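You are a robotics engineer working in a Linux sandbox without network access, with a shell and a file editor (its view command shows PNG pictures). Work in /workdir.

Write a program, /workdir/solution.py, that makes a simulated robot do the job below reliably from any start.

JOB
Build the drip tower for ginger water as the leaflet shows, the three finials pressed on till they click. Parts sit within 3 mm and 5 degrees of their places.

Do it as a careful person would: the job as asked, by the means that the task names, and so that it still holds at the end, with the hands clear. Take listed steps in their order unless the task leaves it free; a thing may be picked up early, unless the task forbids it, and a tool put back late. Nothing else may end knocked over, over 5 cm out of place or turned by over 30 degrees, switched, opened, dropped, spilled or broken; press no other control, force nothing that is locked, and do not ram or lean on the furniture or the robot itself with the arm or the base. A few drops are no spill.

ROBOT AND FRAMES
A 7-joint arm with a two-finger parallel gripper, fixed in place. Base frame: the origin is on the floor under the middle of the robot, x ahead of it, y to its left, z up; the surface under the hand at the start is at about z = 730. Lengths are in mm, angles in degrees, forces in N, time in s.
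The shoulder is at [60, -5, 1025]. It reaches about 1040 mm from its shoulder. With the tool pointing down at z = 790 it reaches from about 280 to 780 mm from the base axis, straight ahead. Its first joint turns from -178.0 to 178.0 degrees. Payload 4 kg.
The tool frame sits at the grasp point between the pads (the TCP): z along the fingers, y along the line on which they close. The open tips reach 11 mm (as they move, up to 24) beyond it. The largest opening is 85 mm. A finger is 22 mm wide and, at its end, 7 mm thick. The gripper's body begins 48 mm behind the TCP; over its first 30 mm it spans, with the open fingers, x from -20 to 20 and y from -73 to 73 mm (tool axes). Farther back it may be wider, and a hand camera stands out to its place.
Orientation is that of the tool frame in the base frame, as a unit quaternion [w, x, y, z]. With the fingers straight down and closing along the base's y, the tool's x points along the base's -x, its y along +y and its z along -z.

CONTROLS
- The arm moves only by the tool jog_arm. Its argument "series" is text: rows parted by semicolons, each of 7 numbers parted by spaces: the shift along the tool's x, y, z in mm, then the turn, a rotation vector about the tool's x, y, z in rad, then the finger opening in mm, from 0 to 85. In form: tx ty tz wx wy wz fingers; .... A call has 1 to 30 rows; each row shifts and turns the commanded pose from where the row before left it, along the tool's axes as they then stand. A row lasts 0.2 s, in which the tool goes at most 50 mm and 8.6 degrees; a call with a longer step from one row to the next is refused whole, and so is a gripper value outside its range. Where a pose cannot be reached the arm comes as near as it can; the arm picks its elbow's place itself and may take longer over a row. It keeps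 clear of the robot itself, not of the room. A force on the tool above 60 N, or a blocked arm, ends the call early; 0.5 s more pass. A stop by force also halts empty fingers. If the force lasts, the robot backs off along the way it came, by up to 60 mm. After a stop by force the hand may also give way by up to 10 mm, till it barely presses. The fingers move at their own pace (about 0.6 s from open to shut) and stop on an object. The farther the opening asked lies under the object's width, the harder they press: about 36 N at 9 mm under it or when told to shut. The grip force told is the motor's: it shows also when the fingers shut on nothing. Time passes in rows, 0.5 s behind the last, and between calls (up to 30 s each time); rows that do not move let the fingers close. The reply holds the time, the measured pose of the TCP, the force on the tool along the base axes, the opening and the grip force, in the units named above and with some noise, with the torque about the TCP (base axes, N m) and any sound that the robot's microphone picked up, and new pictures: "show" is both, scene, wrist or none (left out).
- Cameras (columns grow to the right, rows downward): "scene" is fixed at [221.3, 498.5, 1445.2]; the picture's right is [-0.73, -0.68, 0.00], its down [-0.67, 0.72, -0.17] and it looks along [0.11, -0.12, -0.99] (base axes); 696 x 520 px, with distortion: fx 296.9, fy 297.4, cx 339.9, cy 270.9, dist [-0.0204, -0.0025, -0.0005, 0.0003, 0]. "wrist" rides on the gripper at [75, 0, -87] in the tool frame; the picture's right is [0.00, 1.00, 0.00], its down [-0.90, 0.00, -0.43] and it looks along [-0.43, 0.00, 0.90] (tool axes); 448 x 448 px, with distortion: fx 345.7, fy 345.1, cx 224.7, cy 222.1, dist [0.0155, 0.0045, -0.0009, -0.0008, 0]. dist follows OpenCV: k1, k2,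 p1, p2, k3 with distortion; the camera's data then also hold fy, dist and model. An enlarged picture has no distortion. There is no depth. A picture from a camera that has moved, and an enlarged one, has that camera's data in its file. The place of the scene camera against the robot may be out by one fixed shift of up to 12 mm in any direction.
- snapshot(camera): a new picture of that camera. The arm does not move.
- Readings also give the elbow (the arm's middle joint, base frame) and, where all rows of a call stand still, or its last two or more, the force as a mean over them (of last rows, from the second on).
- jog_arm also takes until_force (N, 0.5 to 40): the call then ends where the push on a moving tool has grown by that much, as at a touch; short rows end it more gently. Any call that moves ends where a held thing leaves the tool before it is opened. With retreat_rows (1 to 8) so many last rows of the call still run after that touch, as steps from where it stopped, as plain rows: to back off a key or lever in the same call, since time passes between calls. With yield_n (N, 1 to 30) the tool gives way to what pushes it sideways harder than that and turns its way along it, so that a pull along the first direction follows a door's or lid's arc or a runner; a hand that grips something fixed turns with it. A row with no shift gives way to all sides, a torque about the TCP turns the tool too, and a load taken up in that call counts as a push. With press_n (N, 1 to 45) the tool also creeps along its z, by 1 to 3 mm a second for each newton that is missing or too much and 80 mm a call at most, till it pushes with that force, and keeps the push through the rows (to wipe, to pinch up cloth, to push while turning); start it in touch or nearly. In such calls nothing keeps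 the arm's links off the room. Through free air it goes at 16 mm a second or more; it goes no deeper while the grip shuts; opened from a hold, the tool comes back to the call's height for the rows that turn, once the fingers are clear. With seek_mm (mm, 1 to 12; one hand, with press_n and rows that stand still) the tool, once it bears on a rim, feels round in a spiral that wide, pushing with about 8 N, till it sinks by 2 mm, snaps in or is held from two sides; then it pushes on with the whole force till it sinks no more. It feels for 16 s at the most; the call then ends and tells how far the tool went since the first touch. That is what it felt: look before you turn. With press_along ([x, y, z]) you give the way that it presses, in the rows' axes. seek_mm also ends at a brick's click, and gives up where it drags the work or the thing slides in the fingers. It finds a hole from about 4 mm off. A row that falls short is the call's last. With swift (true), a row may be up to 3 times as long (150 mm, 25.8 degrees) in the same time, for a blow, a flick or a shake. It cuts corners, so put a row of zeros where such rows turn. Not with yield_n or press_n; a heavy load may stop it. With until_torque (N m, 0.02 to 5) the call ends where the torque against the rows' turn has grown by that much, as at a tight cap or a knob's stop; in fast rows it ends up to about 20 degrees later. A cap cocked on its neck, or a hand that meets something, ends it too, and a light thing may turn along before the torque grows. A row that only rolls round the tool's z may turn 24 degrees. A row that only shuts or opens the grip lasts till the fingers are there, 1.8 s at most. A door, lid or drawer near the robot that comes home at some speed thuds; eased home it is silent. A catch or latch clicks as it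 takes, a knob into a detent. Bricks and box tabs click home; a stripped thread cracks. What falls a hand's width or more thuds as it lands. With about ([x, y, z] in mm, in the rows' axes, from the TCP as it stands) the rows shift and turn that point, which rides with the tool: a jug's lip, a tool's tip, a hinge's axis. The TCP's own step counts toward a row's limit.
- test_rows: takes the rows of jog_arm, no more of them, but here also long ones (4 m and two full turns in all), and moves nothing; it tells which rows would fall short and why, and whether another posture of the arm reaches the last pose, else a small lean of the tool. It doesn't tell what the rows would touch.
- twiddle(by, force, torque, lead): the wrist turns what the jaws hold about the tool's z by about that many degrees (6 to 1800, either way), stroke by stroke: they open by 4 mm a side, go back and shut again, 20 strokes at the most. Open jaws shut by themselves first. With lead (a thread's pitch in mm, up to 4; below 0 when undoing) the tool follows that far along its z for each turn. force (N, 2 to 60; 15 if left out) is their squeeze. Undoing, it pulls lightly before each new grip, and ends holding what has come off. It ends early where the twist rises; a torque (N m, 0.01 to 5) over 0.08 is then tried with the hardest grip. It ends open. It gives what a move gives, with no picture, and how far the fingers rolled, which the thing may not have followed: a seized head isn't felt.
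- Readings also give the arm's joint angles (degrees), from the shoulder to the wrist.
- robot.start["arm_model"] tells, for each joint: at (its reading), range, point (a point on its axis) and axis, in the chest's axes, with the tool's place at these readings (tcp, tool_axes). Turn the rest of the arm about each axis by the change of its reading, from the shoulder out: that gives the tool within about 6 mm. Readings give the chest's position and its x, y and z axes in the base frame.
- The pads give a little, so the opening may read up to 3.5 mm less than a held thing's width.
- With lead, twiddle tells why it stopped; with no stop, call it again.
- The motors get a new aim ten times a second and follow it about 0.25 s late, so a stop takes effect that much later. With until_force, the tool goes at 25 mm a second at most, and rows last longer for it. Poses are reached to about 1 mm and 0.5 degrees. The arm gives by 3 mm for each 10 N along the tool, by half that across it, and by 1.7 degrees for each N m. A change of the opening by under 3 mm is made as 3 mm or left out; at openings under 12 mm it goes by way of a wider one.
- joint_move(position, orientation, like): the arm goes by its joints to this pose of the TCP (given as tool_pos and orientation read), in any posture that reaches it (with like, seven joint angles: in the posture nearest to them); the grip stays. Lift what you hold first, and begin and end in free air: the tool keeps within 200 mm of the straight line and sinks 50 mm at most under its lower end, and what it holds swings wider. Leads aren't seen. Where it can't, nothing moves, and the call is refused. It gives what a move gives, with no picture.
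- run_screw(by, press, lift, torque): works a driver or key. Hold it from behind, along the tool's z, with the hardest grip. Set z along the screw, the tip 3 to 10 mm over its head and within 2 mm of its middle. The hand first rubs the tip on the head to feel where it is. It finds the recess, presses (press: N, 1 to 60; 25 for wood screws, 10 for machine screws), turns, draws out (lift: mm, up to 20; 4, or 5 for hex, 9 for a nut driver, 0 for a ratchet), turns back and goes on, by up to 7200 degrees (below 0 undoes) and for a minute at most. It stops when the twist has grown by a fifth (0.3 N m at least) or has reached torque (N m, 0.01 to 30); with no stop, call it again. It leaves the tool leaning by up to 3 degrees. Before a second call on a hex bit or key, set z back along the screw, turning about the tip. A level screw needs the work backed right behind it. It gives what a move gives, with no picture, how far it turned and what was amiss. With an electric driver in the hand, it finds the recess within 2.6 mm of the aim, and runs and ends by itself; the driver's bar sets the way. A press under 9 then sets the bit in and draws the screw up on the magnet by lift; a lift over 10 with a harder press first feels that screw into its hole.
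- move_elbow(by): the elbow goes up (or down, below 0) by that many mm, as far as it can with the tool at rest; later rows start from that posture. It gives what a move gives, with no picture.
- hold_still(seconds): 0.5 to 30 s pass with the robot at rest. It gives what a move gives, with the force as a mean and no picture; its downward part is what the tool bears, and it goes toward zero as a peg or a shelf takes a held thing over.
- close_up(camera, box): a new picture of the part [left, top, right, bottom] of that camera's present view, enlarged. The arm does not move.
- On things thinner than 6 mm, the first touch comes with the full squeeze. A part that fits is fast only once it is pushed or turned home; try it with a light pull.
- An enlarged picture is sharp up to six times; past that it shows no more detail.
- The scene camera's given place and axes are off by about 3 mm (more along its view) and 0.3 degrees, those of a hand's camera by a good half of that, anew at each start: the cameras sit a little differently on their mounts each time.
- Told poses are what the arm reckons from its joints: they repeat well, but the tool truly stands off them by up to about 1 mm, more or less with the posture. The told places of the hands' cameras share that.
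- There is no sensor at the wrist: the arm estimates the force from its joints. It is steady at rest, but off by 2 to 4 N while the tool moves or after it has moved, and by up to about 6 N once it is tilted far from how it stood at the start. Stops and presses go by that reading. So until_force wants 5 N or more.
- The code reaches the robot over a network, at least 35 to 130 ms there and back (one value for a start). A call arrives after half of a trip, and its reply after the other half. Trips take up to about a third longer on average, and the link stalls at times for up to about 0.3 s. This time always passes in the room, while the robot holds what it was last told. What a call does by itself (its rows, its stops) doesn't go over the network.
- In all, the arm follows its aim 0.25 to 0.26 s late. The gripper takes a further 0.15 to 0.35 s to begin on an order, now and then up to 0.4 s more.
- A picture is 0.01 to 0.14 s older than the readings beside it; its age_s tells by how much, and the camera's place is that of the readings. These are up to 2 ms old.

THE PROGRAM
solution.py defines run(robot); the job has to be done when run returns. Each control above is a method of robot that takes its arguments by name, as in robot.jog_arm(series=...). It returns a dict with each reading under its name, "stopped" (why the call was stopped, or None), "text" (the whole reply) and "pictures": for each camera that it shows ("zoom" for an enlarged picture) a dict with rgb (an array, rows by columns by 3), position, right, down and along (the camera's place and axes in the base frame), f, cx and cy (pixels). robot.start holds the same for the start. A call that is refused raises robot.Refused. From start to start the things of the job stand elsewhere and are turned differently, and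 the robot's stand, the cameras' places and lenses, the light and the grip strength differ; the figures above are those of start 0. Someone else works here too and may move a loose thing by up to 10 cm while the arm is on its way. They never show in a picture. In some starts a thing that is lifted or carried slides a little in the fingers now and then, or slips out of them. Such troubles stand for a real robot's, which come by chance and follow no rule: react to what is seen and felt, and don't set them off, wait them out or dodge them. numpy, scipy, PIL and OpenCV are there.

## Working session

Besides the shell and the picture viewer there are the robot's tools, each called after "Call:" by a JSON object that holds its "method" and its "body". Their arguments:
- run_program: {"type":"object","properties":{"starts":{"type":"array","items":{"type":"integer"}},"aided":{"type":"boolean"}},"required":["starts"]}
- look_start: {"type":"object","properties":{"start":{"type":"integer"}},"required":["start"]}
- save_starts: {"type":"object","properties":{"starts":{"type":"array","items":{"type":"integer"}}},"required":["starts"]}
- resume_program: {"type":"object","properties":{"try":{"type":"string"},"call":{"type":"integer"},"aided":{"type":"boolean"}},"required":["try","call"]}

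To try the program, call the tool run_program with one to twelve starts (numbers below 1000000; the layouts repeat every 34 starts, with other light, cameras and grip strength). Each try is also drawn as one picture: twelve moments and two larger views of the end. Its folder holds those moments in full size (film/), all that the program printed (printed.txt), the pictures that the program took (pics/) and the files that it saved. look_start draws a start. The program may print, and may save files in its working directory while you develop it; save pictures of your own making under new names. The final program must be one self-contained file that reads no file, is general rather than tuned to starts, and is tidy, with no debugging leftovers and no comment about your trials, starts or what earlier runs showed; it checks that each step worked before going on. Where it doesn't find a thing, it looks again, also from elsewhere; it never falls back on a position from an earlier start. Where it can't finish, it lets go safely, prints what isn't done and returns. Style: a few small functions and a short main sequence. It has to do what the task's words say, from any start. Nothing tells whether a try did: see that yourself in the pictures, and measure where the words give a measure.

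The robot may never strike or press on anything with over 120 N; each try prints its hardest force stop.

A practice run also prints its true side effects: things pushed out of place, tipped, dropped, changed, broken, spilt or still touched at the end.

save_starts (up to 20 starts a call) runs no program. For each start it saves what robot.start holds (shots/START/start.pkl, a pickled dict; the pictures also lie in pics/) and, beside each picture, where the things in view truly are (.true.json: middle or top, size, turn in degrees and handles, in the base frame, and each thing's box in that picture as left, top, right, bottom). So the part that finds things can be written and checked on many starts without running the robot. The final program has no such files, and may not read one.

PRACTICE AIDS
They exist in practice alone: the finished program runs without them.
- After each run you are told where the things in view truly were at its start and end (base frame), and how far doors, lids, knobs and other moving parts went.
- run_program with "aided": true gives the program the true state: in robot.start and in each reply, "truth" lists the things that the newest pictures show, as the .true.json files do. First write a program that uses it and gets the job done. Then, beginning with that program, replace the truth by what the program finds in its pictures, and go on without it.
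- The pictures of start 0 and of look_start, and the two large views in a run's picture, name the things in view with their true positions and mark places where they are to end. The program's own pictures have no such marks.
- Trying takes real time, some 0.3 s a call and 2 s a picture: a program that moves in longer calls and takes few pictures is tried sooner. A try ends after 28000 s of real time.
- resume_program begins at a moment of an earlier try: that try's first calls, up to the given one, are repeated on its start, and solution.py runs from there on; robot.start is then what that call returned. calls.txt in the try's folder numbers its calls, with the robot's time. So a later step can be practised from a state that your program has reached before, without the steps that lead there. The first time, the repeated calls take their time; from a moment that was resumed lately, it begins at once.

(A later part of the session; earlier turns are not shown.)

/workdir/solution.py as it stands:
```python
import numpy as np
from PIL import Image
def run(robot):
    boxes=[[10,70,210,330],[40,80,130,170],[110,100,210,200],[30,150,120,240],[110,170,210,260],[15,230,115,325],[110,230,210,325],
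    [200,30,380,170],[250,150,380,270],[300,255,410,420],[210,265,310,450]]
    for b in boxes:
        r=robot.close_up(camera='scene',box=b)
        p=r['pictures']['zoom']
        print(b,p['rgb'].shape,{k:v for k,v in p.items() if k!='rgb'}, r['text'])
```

View /workdir/v/t0.png

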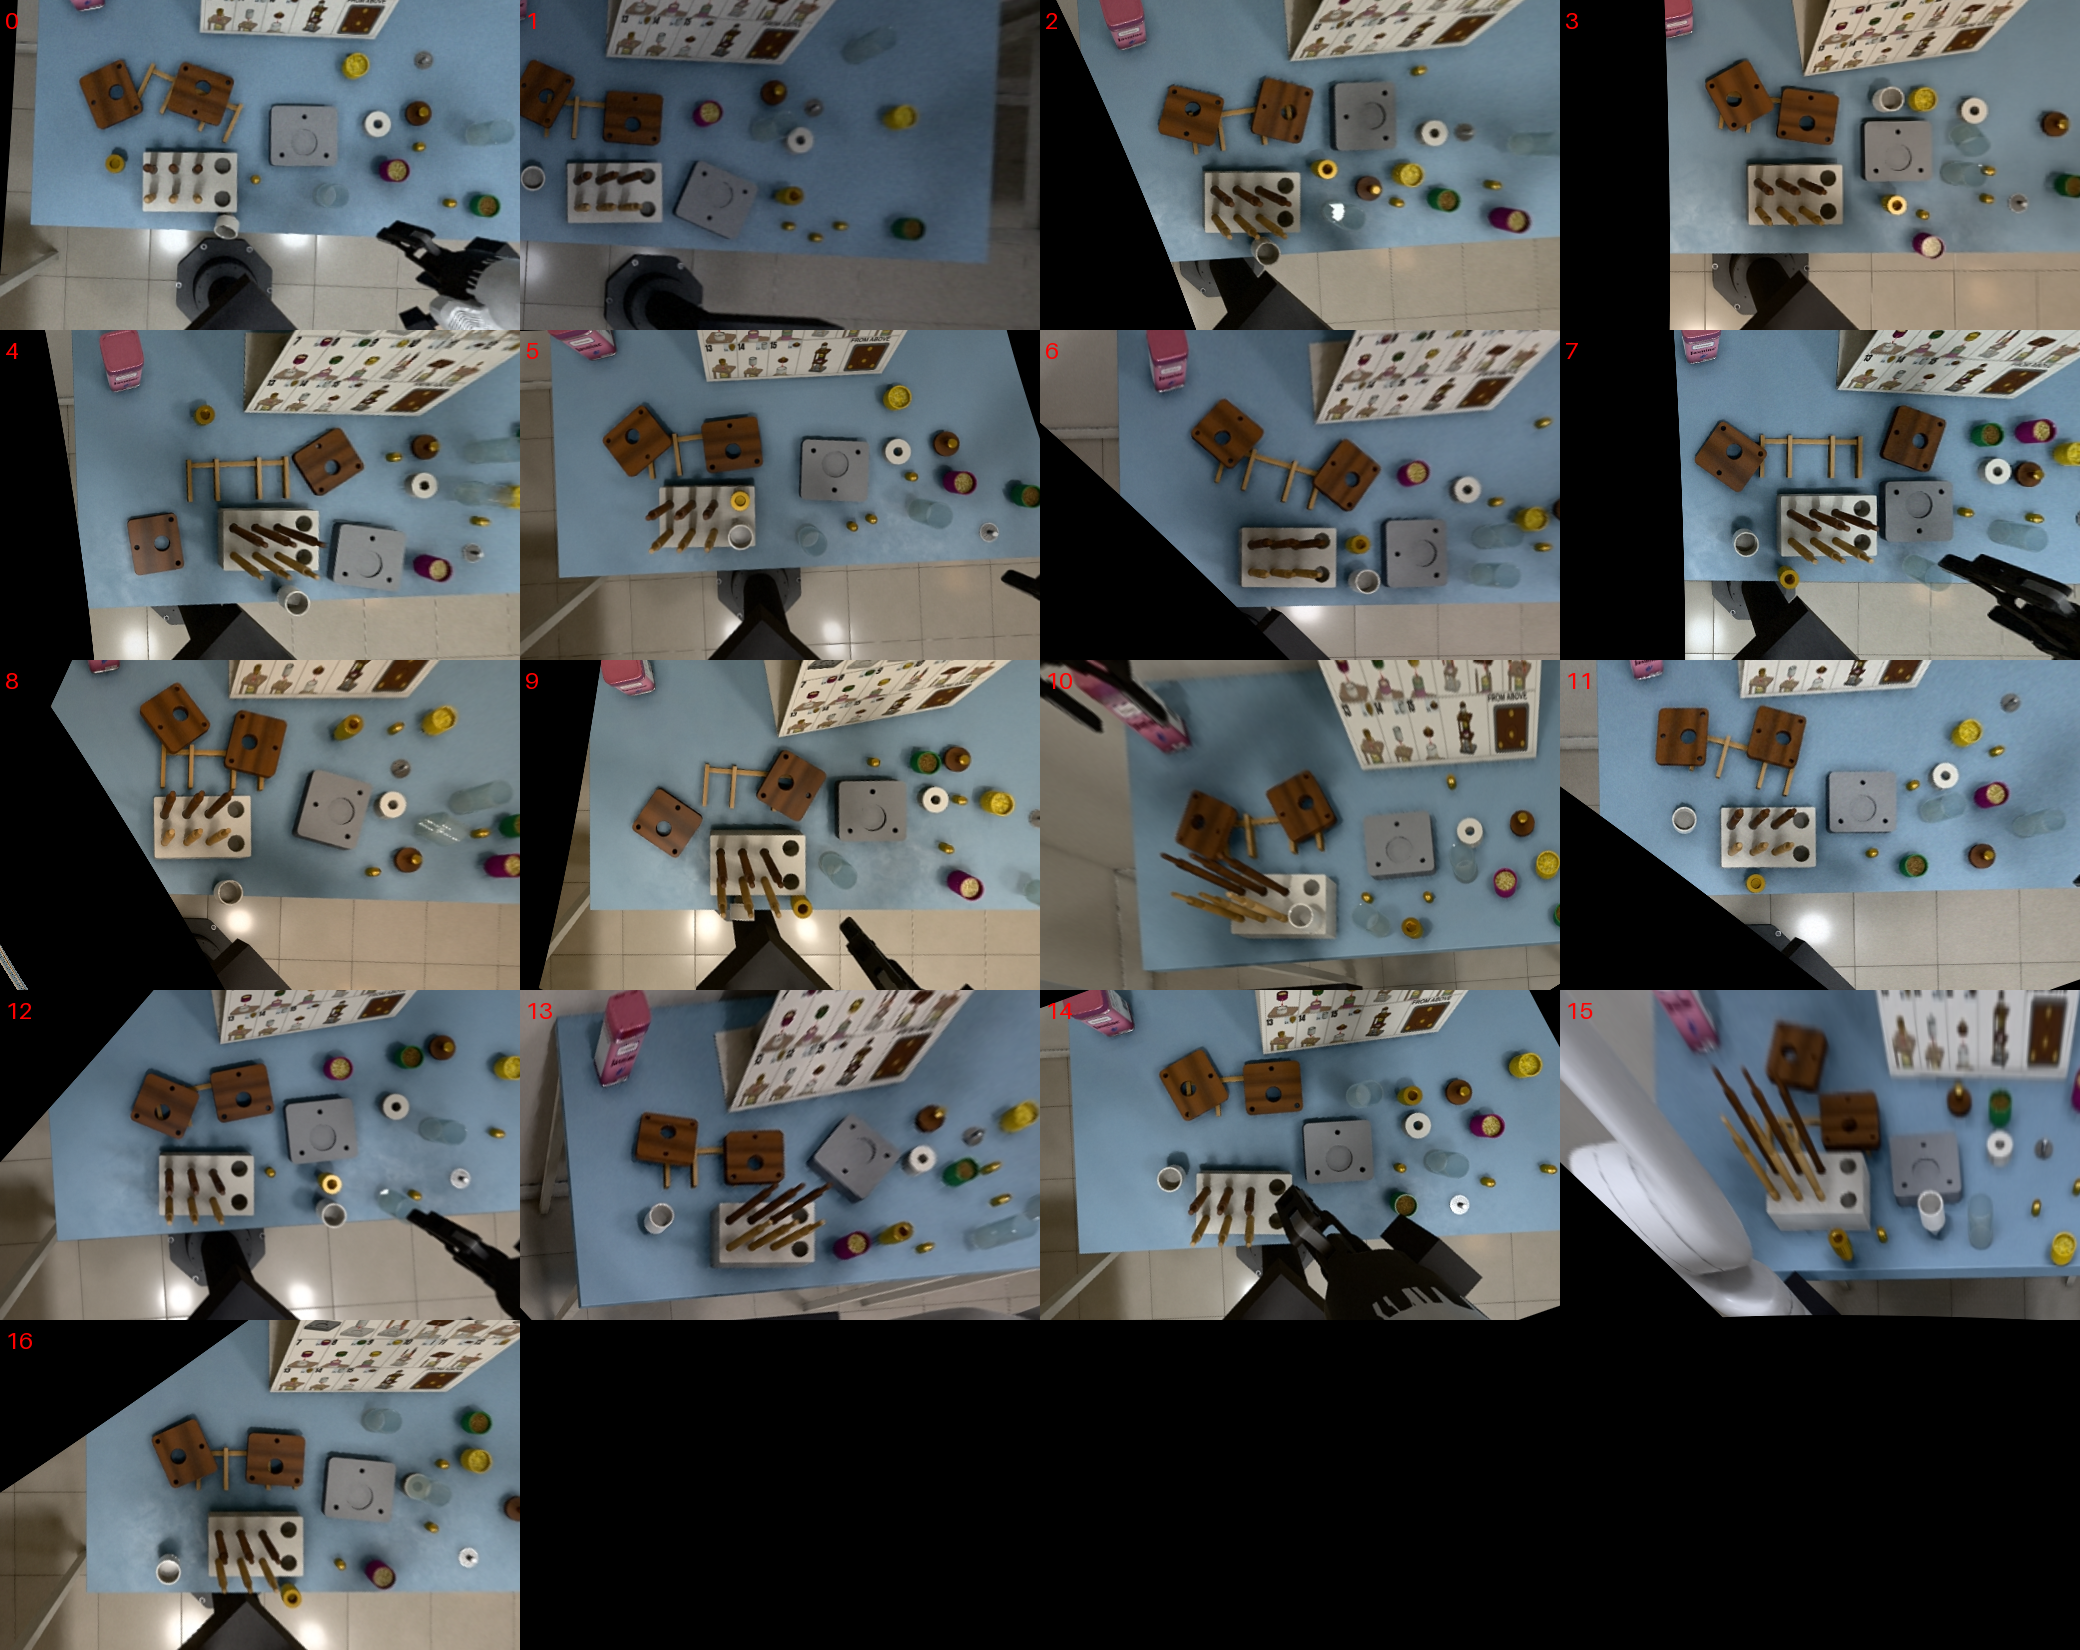

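View /workdir/v/t1.png

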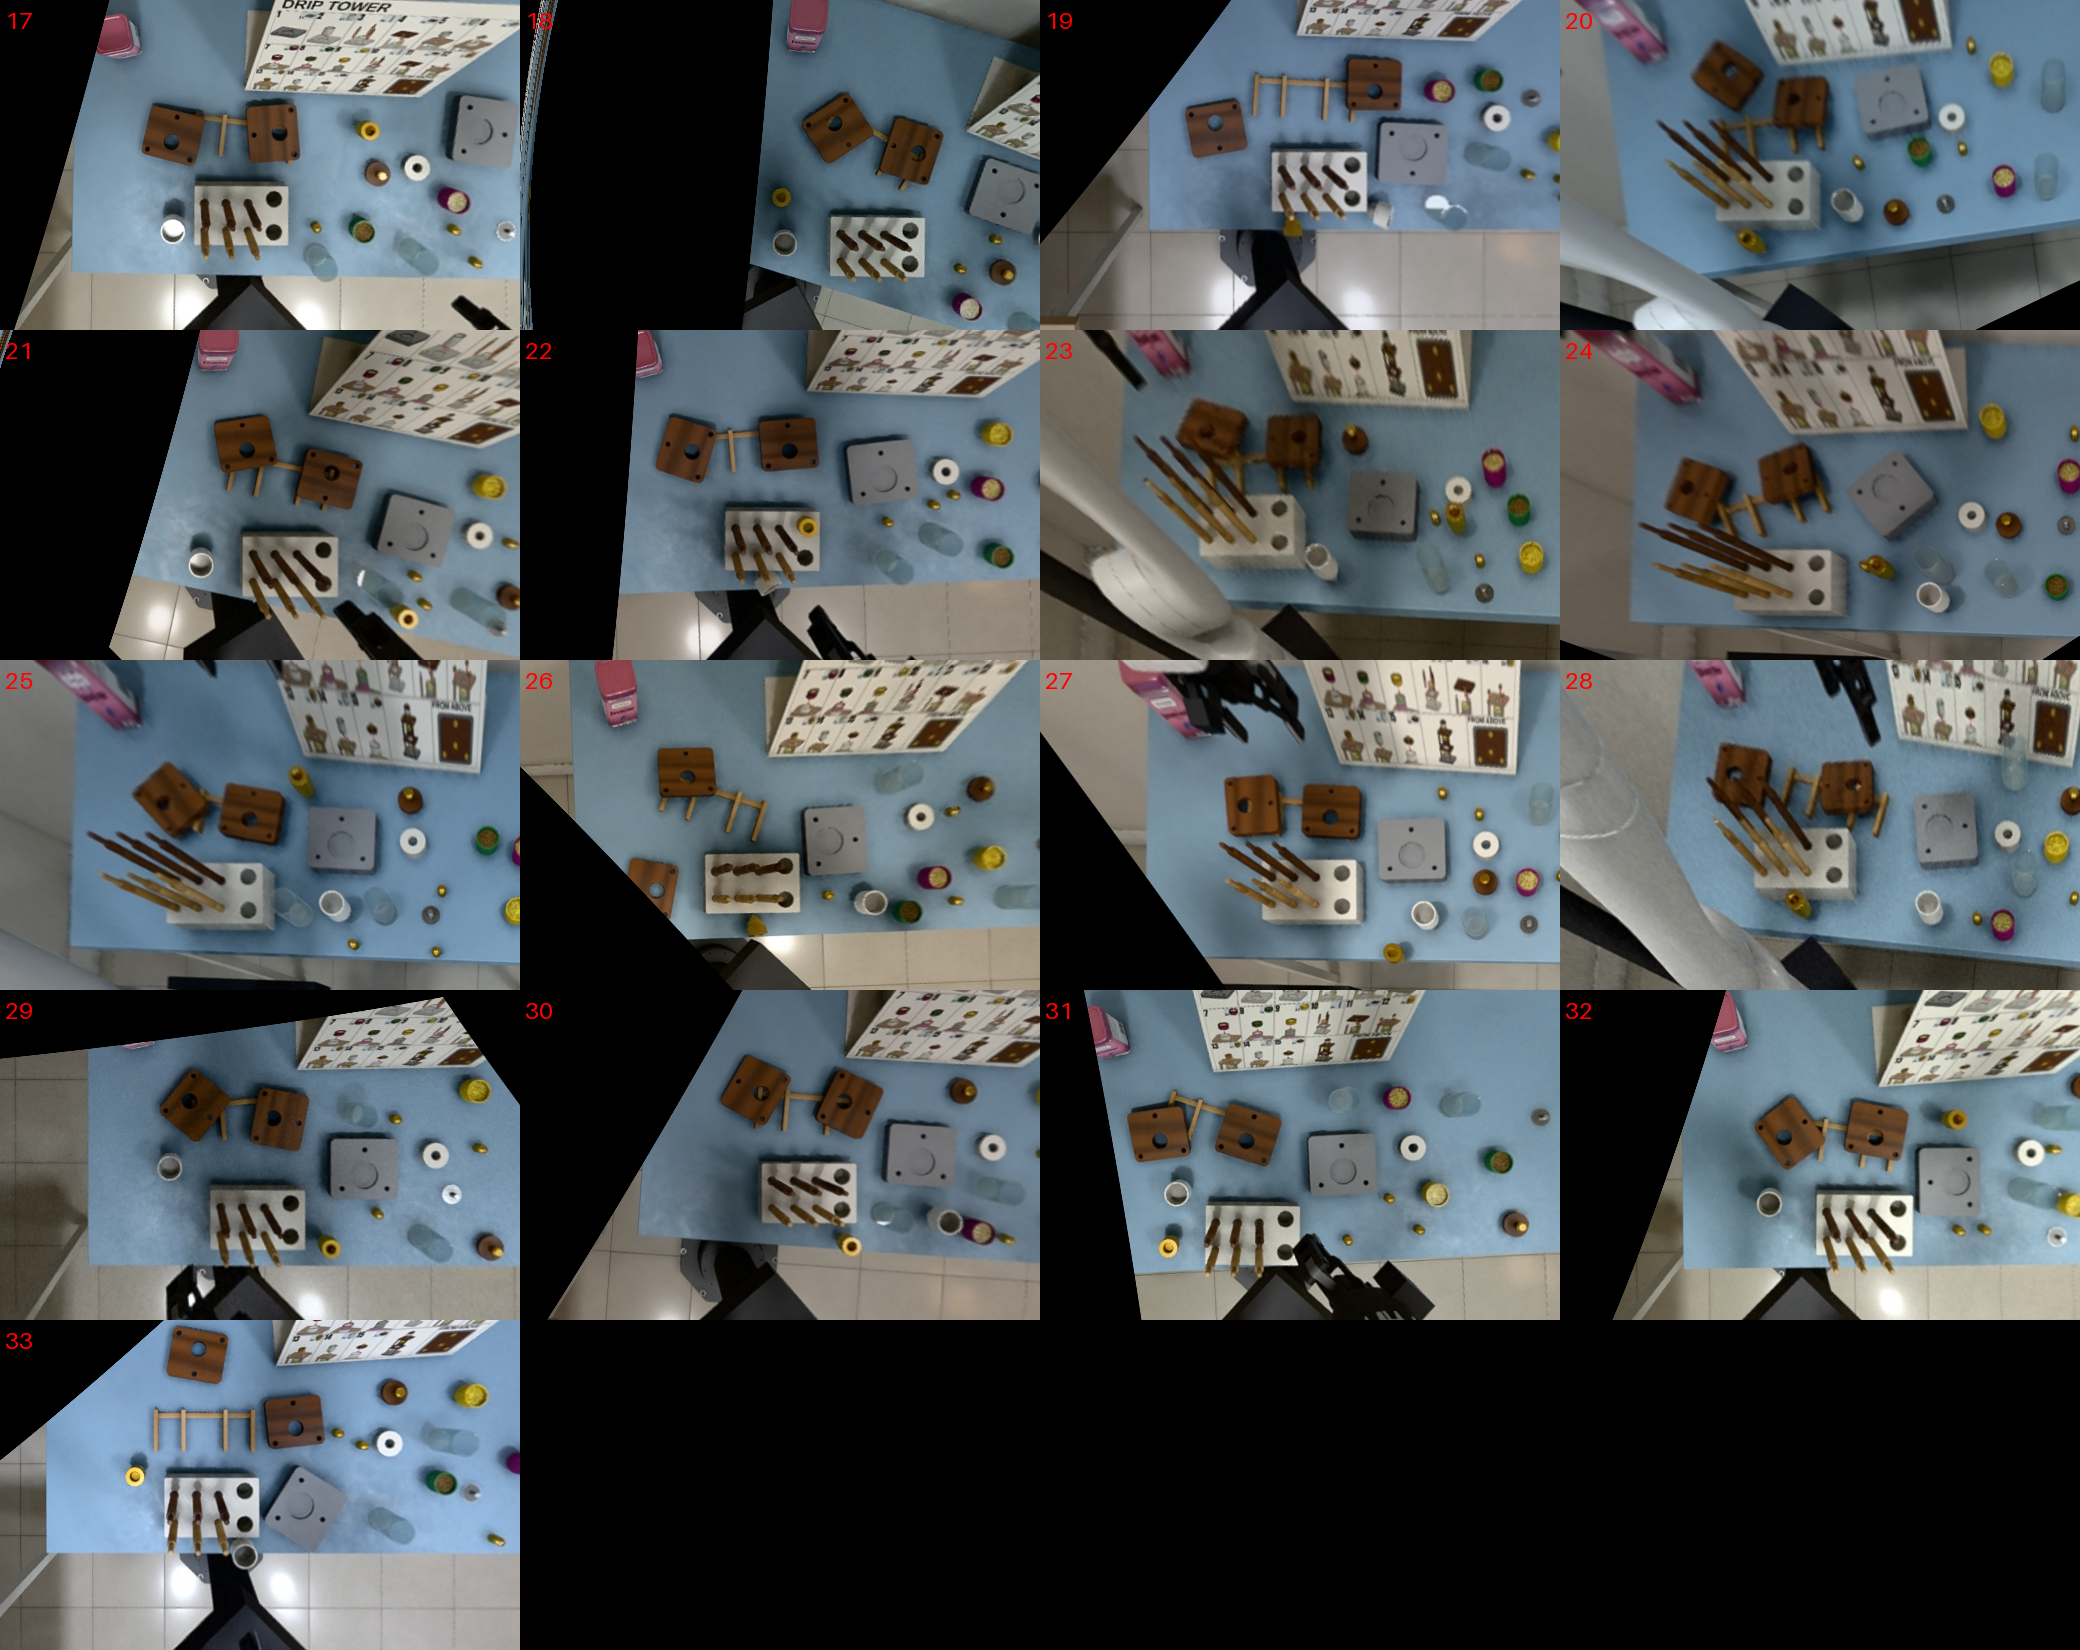

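```bash
cd /workdir; mkdir -p dev; cat > dev/lib0.py <<'E'
import numpy as np, cv2, pickle
from scipy.spatial.transform import Rotation as Rot
def q2R(q): return Rot.from_quat([q[1],q[2],q[3],q[0]]).as_matrix()
def R2q(R):
    x,y,z,w=Rot.from_matrix(R).as_quat(); return [w,x,y,z]
def tool(heading,lean=0):
    # heading: direction (deg) in which the camera looks / the fingers lean
    return (Rot.from_euler('z',heading,degrees=True)*Rot.from_euler('y',180-lean,degrees=True)).as_matrix()
class A:
    def __init__(s,robot):
        s.r=robot; s.last=robot.start; s.w=85
    @property
    def p(s): return np.array(s.last['tool_pos'])
    @property
    def R(s): return q2R(s.last['orientation'])
    def rows(s,p,R,w,step=45,n=None):
        p0,R0=s.p,s.R
        rv=Rot.from_matrix(R0.T@R).as_rotvec(); d=np.asarray(p)-p0
        n=n or int(max(1,np.ceil(np.linalg.norm(d)/step),np.ceil(np.linalg.norm(rv)/0.14)))
        out=[]
        for i in range(n):
            Ri=R0@Rot.from_rotvec(rv*i/n).as_matrix()
            out.append([*(Ri.T@d/n),*(rv/n),w])
        return out
    def jog(s,rows,**k):
        s.last=s.r.jog_arm(series=';'.join(' '.join('%.4f'%v for v in r) for r in rows),**k); return s.last
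    def go(s,p,R=None,w=None,step=45,**k):
        if w is not None: s.w=w
        rows=s.rows(p,s.R if R is None else R,s.w,step)
        for i in range(0,len(rows),30): s.jog(rows[i:i+30],**k)
        print('go',np.round(p,1),'err',np.round(s.p-p,2),s.last['joint angles'],s.last['contact_force'],s.last['stopped'],s.last['time'])
        return s.last
    def zoom(s,X,half,cam='wrist',pic=None):
        if cam=='wrist':
            c=s.R.T@(np.asarray(X)-s.p)-[75,0,-87]
            z=c@[-.431,0,.902];u=224.7+345.7*c[1]/z;v=222.1+345.7*(c@[-.902,0,-.431])/z;h=half*345.7/z
        else:
            P=s.r.start['pictures']['scene'];c=np.asarray(X)-P['position'];z=c@P['along']
            u=P['cx']+P['f']*(c@P['right'])/z;v=P['cy']+P['f']*(c@P['down'])/z;h=half*P['f']/z
        return s.r.close_up(camera=cam,box=[int(u-h),int(v-h),int(u+h),int(v+h)])
    def view(s,X,dist,heading,lean=0):
        R=tool(heading,lean)
        cam=np.asarray(X)-R@np.array([-.431,0,.902])*dist
        s.go(cam-R@[75,0,-87],R)
E
cat > dev/e1.py <<'E'
def run(robot):
    a=A(robot)
    print([t['name'] for t in robot.start['truth']] if isinstance(robot.start['truth'],list) else robot.start['truth'])
    # leaflet
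    a.go([520,400,1020],tool(47,45),show='both')
    print(a.last['text'])
    r=robot.snapshot(camera='wrist'); print(r['text'], r.keys())
    for i in range(3):
        for j in range(3):
            robot.close_up(camera='wrist',box=[30+j*125,30+i*100,30+j*125+140,30+i*100+140])
    a.go([500,100,1000],tool(20,0),show='wrist')
    print(a.last['truth'])
    a.go([600,0,900],tool(0,0),show='wrist')
    print(a.last['truth'])
    print(robot.test_rows(series='-200 0 0 0 0 0 85;-100 0 0 0 0 0 85')['text'])
E
cat dev/lib0.py dev/e1.py > solution.py
```

```text
(no output)
```

Call:
{"method": "run_program", "body": {"starts": [5], "aided": true}}

```text
start 5: the program ran to its end; ended at 8 s after 14 calls; force stops 0; side effects: none; picture: runs/005_start5/film.png
truly, at the start (base frame, mm): tower base middle [536.0, 329.0, 741.0], turned 131.0 degrees; pale post middle [176.0, 514.0, 811.0], turned -47.0 degrees; dark post middle [222.0, 556.0, 814.0], turned -47.0 degrees; pale post middle [211.0, 477.0, 811.0], turned -47.0 degrees; dark post middle [256.0, 520.0, 814.0], turned -47.0 degrees; pale post middle [245.0, 441.0, 811.0], turned -47.0 degrees; dark post middle [290.0, 484.0, 814.0], turned -47.0 degrees; tower deck middle [273.0, 714.0, 746.0], turned 172.0 degrees; tower deck middle [418.0, 545.0, 748.0], turned -40.0 degrees; ginger basket middle [714.0, 95.0, 747.0], turned 38.0 degrees; cumin basket middle [803.0, -49.0, 743.0], turned 127.0 degrees; lemon peel basket middle [763.0, 335.0, 743.0], turned -4.0 degrees; carafe middle [381.0, 267.0, 761.0], turned 77.0 degrees; drip funnel middle [283.0, 395.0, 764.0], turned -47.0 degrees; filter disc middle [684.0, -52.0, 738.0], turned 122.0 degrees; drip valve middle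 [339.0, 447.0, 760.0], turned -47.0 degrees
truly, at the end (base frame, mm): tower base middle [536.0, 329.0, 741.0], turned 131.0 degrees; pale post middle [176.0, 514.0, 811.0], turned -47.0 degrees; dark post middle [222.0, 556.0, 814.0], turned -47.0 degrees; pale post middle [211.0, 477.0, 811.0], turned -47.0 degrees; dark post middle [256.0, 520.0, 814.0], turned -47.0 degrees; pale post middle [245.0, 441.0, 811.0], turned -47.0 degrees; dark post middle [290.0, 484.0, 814.0], turned -47.0 degrees; tower deck middle [273.0, 714.0, 746.0], turned 172.0 degrees; tower deck middle [418.0, 545.0, 748.0], turned -40.0 degrees; ginger basket middle [714.0, 95.0, 747.0], turned 38.0 degrees; cumin basket middle [803.0, -49.0, 743.0], turned 127.0 degrees; lemon peel basket middle [763.0, 335.0, 743.0], turned -4.0 degrees; carafe middle [381.0, 267.0, 761.0], turned 77.0 degrees; drip funnel middle [283.0, 395.0, 764.0], turned -47.0 degrees; filter disc middle [684.0, -52.0, 738.0], turned 122.0 degrees; drip valve middle [339.0, 447.0, 760.0], turned -47.0 degrees
  1.5  0.1] [-25.8, 48.6, -51.1, 77.9, 37.8, 71.3, 152.4] [-0.6, -0.8, 0.6] None 8.2
[{'name': 'tower base', 'centre': [536.0, 329.0, 741.0], 'size': [156.0, 140.0, 22.0], 'yaw': 131.0, 'tilt': 0, 'foot_top_z': [730.0, 752.0]}, {'name': 'pale post', 'centre': [176.0, 514.0, 811.0], 'size': [18.0, 18.0, 123.0], 'yaw': -47.0, 'tilt': 0, 'foot_top_z': [750.0, 873.0]}, {'name': 'dark post', 'centre': [222.0, 556.0, 814.0], 'size': [18.0, 18.0, 144.0], 'yaw': -47.0, 'tilt': 0, 'foot_top_z': [742.0, 886.0]}, {'name': 'pale post', 'centre': [211.0, 477.0, 811.0], 'size': [18.0, 18.0, 123.0], 'yaw': -47.0, 'tilt': 0, 'foot_top_z': [750.0, 873.0]}, {'name': 'dark post', 'centre': [256.0, 520.0, 814.0], 'size': [18.0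, 18.0, 144.0], 'yaw': -47.0, 'tilt': 0, 'foot_top_z': [742.0, 886.0]}, {'name': 'pale post', 'centre': [245.0, 441.0, 811.0], 'size': [18.0, 18.0, 123.0], 'yaw': -47.0, 'tilt': 0, 'foot_top_z': [750.0, 873.0]}, {'name': 'dark post', 'centre': [290.0, 484.0, 814.0], 'size': [18.0, 18.0, 144.0], 'yaw': -47.0, 'tilt': 0, 'foot_top_z': [742.0, 886.0]}, {'name': 'tower deck', 'centre': [273.0, 714.0, 746.0], 'size': [132.0, 118.0, 12.0], 'yaw': 172.0, 'tilt': 7, 'foot_top_z': [730.0, 762.0]}, {'name': 'tower deck', 'centre': [418.0, 545.0, 748.0], 'size': [132.0, 118.0, 12.0], 'yaw': -40.0, 'tilt': 0, 'foot_top_z': [742.0, 754.0]}, {'name': 'ginger basket', 'centre': [714.0, 95.0, 747.0], 'size': [53.0, 53.0, 34.0], 'yaw': 38.0, 'tilt': 0, 'foot_top_z': [730.0, 764.0]}, {'name': 'cumin basket', 'centre': [803.0, -49.0, 743.0], 'size': [53.0, 53.0, 26.0], 'yaw': 127.0, 'tilt': 0, 'foot_top_z': [730.0, 756.0]}, {'name': 'lemon peel basket', 'centre': [763.0, 335.0, 743.0], 'size': [53.0, 53.0, 26.0], 'yaw': -4.0, 'tilt': 0, 'foot_top_z': [730.0, 756.0]}, {'name': 'carafe', 'centre': [381.0, 267.0, 761.0], 'size': [58.0, 58.0, 62.0], 'yaw': 77.0, 'tilt': 0, 'foot_top_z': [730.0, 792.0]}, {'name': 'drip funnel', 'centre': [283.0, 395.0, 764.0], 'size': [53.0, 53.0, 56.0], 'yaw': -47.0, 'tilt': 0, 'foot_top_z': [736.0, 792.0]}, {'name': 'filter disc', 'centre': [684.0, -52.0, 738.0], 'size': [44.0, 44.0, 17.0], 'yaw': 122.0, 'tilt': 0, 'foot_top_z': [730.0, 747.0]}, {'name': 'drip valve', 'centre': [339.0, 447.0, 760.0], 'size': [41.0, 41.0, 48.0], 'yaw': -47.0, 'tilt': 0, 'foot_top_z': [736.0, 784.0]}]
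would fall short: row 1, 2 (row 1: joint 7 at its end (1 is at the shoulder); short by 30.0 mm and 0.0 degrees; no clear posture reaches the last pose from here)
```

```bash
cd /workdir; grep -v "^\[{" runs/005_start5/printed.txt | cut -c1-300; cat runs/005_start5/calls.txt | cut -c1-200; ls runs/005_start5/pics/*.png
cat > dev/mont.py <<'E'
import sys
from PIL import Image,ImageDraw
def mont(files,out,cols=3,size=448):
    rows=(len(files)+cols-1)//cols
    m=Image.new('RGB',(cols*size,rows*size))
    for k,f in enumerate(files):
        i=Image.open(f).convert('RGB'); s=size/max(i.size); i=i.resize((int(i.width*s),int(i.height*s)),Image.LANCZOS)
        ImageDraw.Draw(i).text((3,3),f.split('/')[-1][:-4],fill='red',font_size=13)
        m.paste(i,((k%cols)*size,(k//cols)*size))
    m.save(out)
if __name__=='__main__':
    mont(sys.argv[4:],sys.argv[1],int(sys.argv[2]),int(sys.argv[3]))
E
python3 dev/mont.py v/a.png 3 448 runs/005_start5/pics/*_zoom.png
```

```text
['tower base', 'pale post', 'dark post', 'pale post', 'dark post', 'pale post', 'dark post', 'tower deck', 'tower deck', 'ginger basket', 'cumin basket', 'lemon peel basket', 'carafe', 'drip funnel', 'filter disc', 'drip valve']
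go [ 520  400 1020] err [-0.3  0.2  0.1] [0.9, 28.0, -51.7, 105.5, 62.3, 18.5, 133.3] [-0.3, 1.2, 1.6] None 2.6
time: 2.6
tool_pos: [519.7, 400.2, 1020.1]
orientation: [0.351, -0.369, 0.847, 0.155]
contact_force: [-0.3, 1.2, 1.6]
ft_torque: [-0.35, 0.05, -0.18]
width: 85.1
gripper_force: 0.0
joint angles: [0.9, 28.0, -51.7, 105.5, 62.3, 18.5, 133.3]
elbow: [252.9, -5.1, 1399.0]
joints allow a turn about the tool's z of: [360.0, -50.0]
chest position: [0.0, 0.2, 1025.0]
chest axes: [[1.0, 0.0, 0.0], [0.0, 1.0, 0.0], [0.0, 0.0, 1.0]]
taken dict_keys(['stopped', 'text', 'taken', 'truth', 'pictures'])
go [ 500  100 1000] err [-0.1 -0.9  1.2] [-24.9, 35.0, -63.5, 86.7, 31.7, 77.9, 158.6] [-0.1, -0.7, 0.1] None 6.0
go [600   0 900] err [-0.6  1.5  0.1] [-25.8, 48.6, -51.1, 77.9, 37.8, 71.3, 152.4] [-0.6, -0.8, 0.6] None 8.2
would fall short: row 1, 2 (row 1: joint 7 at its end (1 is at the shoulder); short by 30.0 mm and 0.0 degrees; no clear posture reaches the last pose from here)
1 2.6 s jog_arm
2 2.8 s snapshot
3 2.9 s close_up
4 3.0 s close_up
5 3.1 s close_up
6 3.3 s close_up
7 3.4 s close_up
8 3.5 s close_up
9 3.6 s close_up
10 3.7 s close_up
11 3.8 s close_up
12 6.0 s jog_arm
13 8.2 s jog_arm
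14 8.3 s test_rows
runs/005_start5/pics/000_scene.png
runs/005_start5/pics/000_wrist.png
runs/005_start5/pics/001_scene.png
runs/005_start5/pics/001_wrist.png
runs/005_start5/pics/002_wrist.png
runs/005_start5/pics/003_zoom.png
runs/005_start5/pics/004_zoom.png
runs/005_start5/pics/005_zoom.png
runs/005_start5/pics/006_zoom.png
runs/005_start5/pics/007_zoom.png
runs/005_start5/pics/008_zoom.png
runs/005_start5/pics/009_zoom.png
runs/005_start5/pics/010_zoom.png
runs/005_start5/pics/011_zoom.png
runs/005_start5/pics/012_wrist.png
runs/005_start5/pics/013_wrist.png
```

View /workdir/v/a.png

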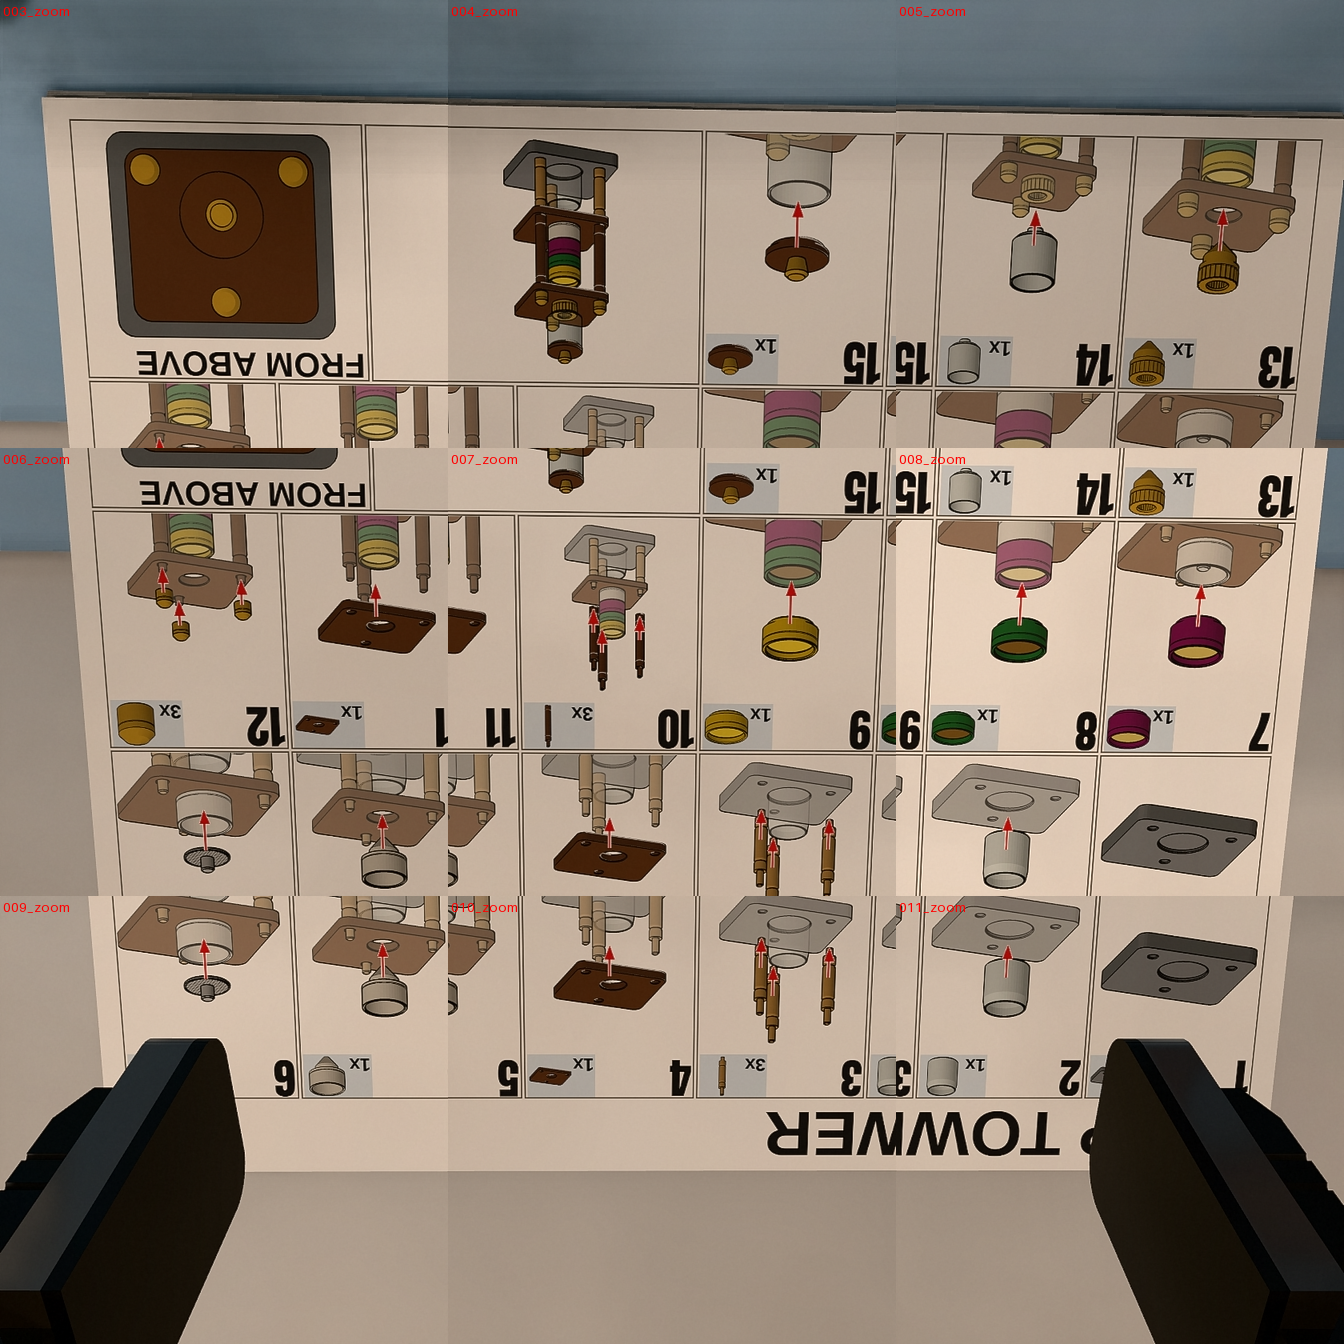

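```bash
cd /workdir; cat >> dev/lib0.py <<'E'
import builtins
LOG=open('log.txt','w')
def print(*a): builtins.print(*a,file=LOG,flush=True)
def jm(a,p,R):
    try:
        a.last=a.r.joint_move(position=list(map(float,p)),orientation=R2q(R))
        print('jm',np.round(p,1),'err',np.round(a.p-p,2),a.last['joint angles'],a.last['stopped'],a.last['time']); return True
    except a.r.Refused as e:
        print('refused',p,e); return False
def jview(a,X,dist,heading,lean,half,name=''):
    R=tool(heading,lean)
    cam=np.asarray(X)-R@np.array([-.431,0,.902])*dist
    p=cam-R@[75,0,-87]
    if jm(a,[p[0],p[1],max(p[2],1000)],R):
        a.go(p,R); a.zoom(X,half); print('ZOOM',name)
        a.go([p[0],p[1],max(p[2],1000)],R)
E
cat > dev/e2.py <<'E'
def run(robot):
    a=A(robot)
    P={'base':(536,329,752),'deck':(418,545,754),'posts':(233,498,873),'funnel':(283,395,790),'valve':(339,447,780),'carafe':(381,267,761),'ginger':(714,95,750),'filter':(684,-52,738),
    'tank':(625,52,765),'lid':(762,160,740),'fin':(492,175,740),'ring':(672,220,740),'cumin':(803,-49,743)}
    for n,h,d in [('base',100,260),('deck',85,260),('posts',80,250),('funnel',40,240),('valve',40,240),('carafe',50,220),('ginger',45,200),('filter',35,200),('tank',70,220),('lid',50,220),('fin',50,200),('ring',50,220)]:
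        X=P[n]; hd=np.degrees(np.arctan2(X[1],X[0]-60))
        jview(a,X,d,hd+180,-25.5 if np.hypot(X[0],X[1])>600 else -10,h,n)
E
cat dev/lib0.py dev/e2.py > solution.py; python3 - <<'E'
import pickle,numpy as np
p=pickle.load(open('shots/5/start.pkl','rb'))['pictures']['scene']
def back(u,v,z):
    d=p['along']+p['right']*(u-p['cx'])/p['f']+p['down']*(v-p['cy'])/p['f']; return np.round(p['position']+d*(z-p['position'][2])/d[2])
for n,u,v,z in [('tank',137,247,765),('lid',100,323,740),('fin',201,245,742),('fin',223,240,742),('fin',147,289,742),('ring',156,320,745),('ginger',97,278,755)]: print(n,back(u,v,z))
E
```

```text
tank [595. 113. 765.]
lid [745. 176. 740.]
fin [502. 181. 742.]
fin [461. 203. 742.]
fin [638. 183. 742.]
ring [658. 248. 745.]
ginger [693. 106. 755.]
```

```bash
cd /workdir; sed -i "s/'tank':(625,52,765),'lid':(762,160,740),'fin':(492,175,740),'ring':(672,220,740)/'tank':(608,105,765),'lid':(760,170,740),'fin':(503,178,740),'ring':(668,245,740)/" dev/e2.py; cat dev/lib0.py dev/e2.py > solution.py
```

```text
(no output)
```

Call:
{"method": "run_program", "body": {"starts": [5]}}

```text
start 5: the program ran to its end; ended at 64 s after 48 calls; force stops 0; side effects: none; picture: runs/006_start5/film.png
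truly, at the start (base frame, mm): tower base middle [536.0, 329.0, 741.0], turned 131.0 degrees; pale post middle [176.0, 514.0, 811.0], turned -47.0 degrees; dark post middle [222.0, 556.0, 814.0], turned -47.0 degrees; pale post middle [211.0, 477.0, 811.0], turned -47.0 degrees; dark post middle [256.0, 520.0, 814.0], turned -47.0 degrees; pale post middle [245.0, 441.0, 811.0], turned -47.0 degrees; dark post middle [290.0, 484.0, 814.0], turned -47.0 degrees; tower deck middle [273.0, 714.0, 746.0], turned 172.0 degrees; tower deck middle [418.0, 545.0, 748.0], turned -40.0 degrees; ginger basket middle [714.0, 95.0, 747.0], turned 38.0 degrees; cumin basket middle [803.0, -49.0, 743.0], turned 127.0 degrees; lemon peel basket middle [763.0, 335.0, 743.0], turned -4.0 degrees; carafe middle [381.0, 267.0, 761.0], turned 77.0 degrees; drip funnel middle [283.0, 395.0, 764.0], turned -47.0 degrees; filter disc middle [684.0, -52.0, 738.0], turned 122.0 degrees; drip valve middle [339.0, 447.0, 760.0], turned -47.0 degrees
truly, at the end (base frame, mm): tower base middle [536.0, 329.0, 741.0], turned 131.0 degrees; pale post middle [176.0, 514.0, 811.0], turned -47.0 degrees; dark post middle [222.0, 556.0, 814.0], turned -47.0 degrees; pale post middle [211.0, 477.0, 811.0], turned -47.0 degrees; dark post middle [256.0, 520.0, 814.0], turned -47.0 degrees; pale post middle [245.0, 441.0, 811.0], turned -47.0 degrees; dark post middle [290.0, 484.0, 814.0], turned -47.0 degrees; tower deck middle [273.0, 714.0, 746.0], turned 172.0 degrees; tower deck middle [418.0, 545.0, 748.0], turned -40.0 degrees; ginger basket middle [714.0, 95.0, 747.0], turned 38.0 degrees; cumin basket middle [803.0, -49.0, 743.0], turned 127.0 degrees; lemon peel basket middle [763.0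, 335.0, 743.0], turned -4.0 degrees; carafe middle [381.0, 267.0, 761.0], turned 77.0 degrees; drip funnel middle [283.0, 395.0, 764.0], turned -47.0 degrees; filter disc middle [684.0, -52.0, 738.0], turned 122.0 degrees; drip valve middle [339.0, 447.0, 760.0], turned -47.0 degrees
```

```bash
cd /workdir; ls runs/006_start5; cat runs/006_start5/log.txt | cut -c1-130 | head -24; python3 dev/mont.py v/a.png 4 448 runs/006_start5/pics/*_zoom.png
```

```text
calls.txt
film
film.png
log.txt
pics
printed.txt
solution.py
jm [ 511.3  311.9 1000. ] err [-0.17 -0.21 -0.2 ] [57.7, 20.0, 31.4, 99.4, -19.6, 39.1, 17.1] None 7.2
go [511.3 311.9 901.1] err [ 0.43 -0.11  0.9 ] [50.1, 27.6, 21.7, 107.9, -28.4, 22.7, 25.8] [-0.3, -0.9, 0.4] None 8.5
ZOOM base
go [ 511.3  311.9 1000. ] err [-0.67  0.19 -0.7 ] [58.0, 20.1, 31.8, 99.4, -19.8, 39.0, 17.3] [0.2, -0.4, 0.7] None 9.8
jm [ 401.5  519.9 1000. ] err [ 0.5  -0.38  0.3 ] [67.7, 28.1, 17.5, 84.6, -13.6, 43.2, 10.3] None 12.0
go [401.5 519.9 903.1] err [-0.3   0.32 -0.  ] [64.7, 34.6, 12.8, 92.8, -16.4, 28.8, 14.0] [0.8, 0.2, 0.5] None 14.0
ZOOM deck
go [ 401.5  519.9 1000. ] err [-0.6  -0.08  0.2 ] [66.8, 28.0, 15.9, 84.6, -12.3, 43.1, 9.4] [-0.2, 0.5, -0.6] None 15.3
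jm [ 235.7  505.7 1015.1] err [ 0.31 -0.05 -0.78] [68.7, 25.3, -2.9, 80.6, 1.3, 64.1, -1.1] None 18.0
go [ 235.7  505.7 1015.1] err [ 0.31 -0.05  0.42] [68.9, 25.4, -2.9, 80.2, 1.8, 64.6, -0.9] [2.0, -0.8, 0.8] None 18.8
ZOOM posts
go [ 235.7  505.7 1015.1] err [0.11 0.05 0.02] [68.7, 25.3, -3.0, 80.5, 1.3, 64.2, -1.1] [1.3, 0.6, -0.2] None 19.7
jm [ 285.7  399.8 1000. ] err [-0.02 -0.21  0.  ] [60.0, 16.0, -0.3, 97.3, -0.1, 56.6, 0.1] None 21.4
go [285.7 399.8 922.5] err [ 0.48 -0.81 -0.45] [59.9, 21.6, -0.8, 105.5, 0.8, 43.1, -0.1] [-1.1, 0.4, 0.0] None 22.7
ZOOM funnel
go [ 285.7  399.8 1000. ] err [0.48 0.39 0.6 ] [59.1, 16.2, -1.4, 97.0, 0.2, 56.9, -0.1] [0.1, 1.4, 0.9] None 23.8
jm [ 341.9  451.7 1000. ] err [-0.22 -0.19 -0.4 ] [57.4, 25.4, -0.5, 83.3, -0.1, 61.3, 0.4] None 26.0
go [341.9 451.7 912.5] err [-0.22 -0.39  1.15] [57.6, 30.5, -0.6, 92.1, 0.7, 47.4, -0.8] [-0.6, -1.7, 0.2] None 27.0
ZOOM valve
go [ 341.9  451.7 1000. ] err [-0.22  0.21 -0.9 ] [57.3, 25.4, -1.1, 83.4, 0.8, 61.1, -0.8] [-0.5, -1.3, -0.6] None 28.2
jm [ 381.1  267.1 1000. ] err [-0.43 -0.41  0.3 ] [36.7, 10.9, -3.5, 104.2, 0.9, 55.0, -0.6] None 30.1
go [381.1 267.1 874.2] err [ 0.07 -0.01  0.11] [37.2, 22.0, -3.2, 116.7, 2.7, 31.4, -2.8] [-0.5, -1.1, 0.3] None 31.4
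ZOOM carafe
go [ 381.1  267.1 1000. ] err [-0.13 -0.81 -0.7 ] [35.4, 10.9, -4.6, 104.4, 0.8, 54.6, -0.4] [-0.1, -0.9, -0.1] None 32.8
```

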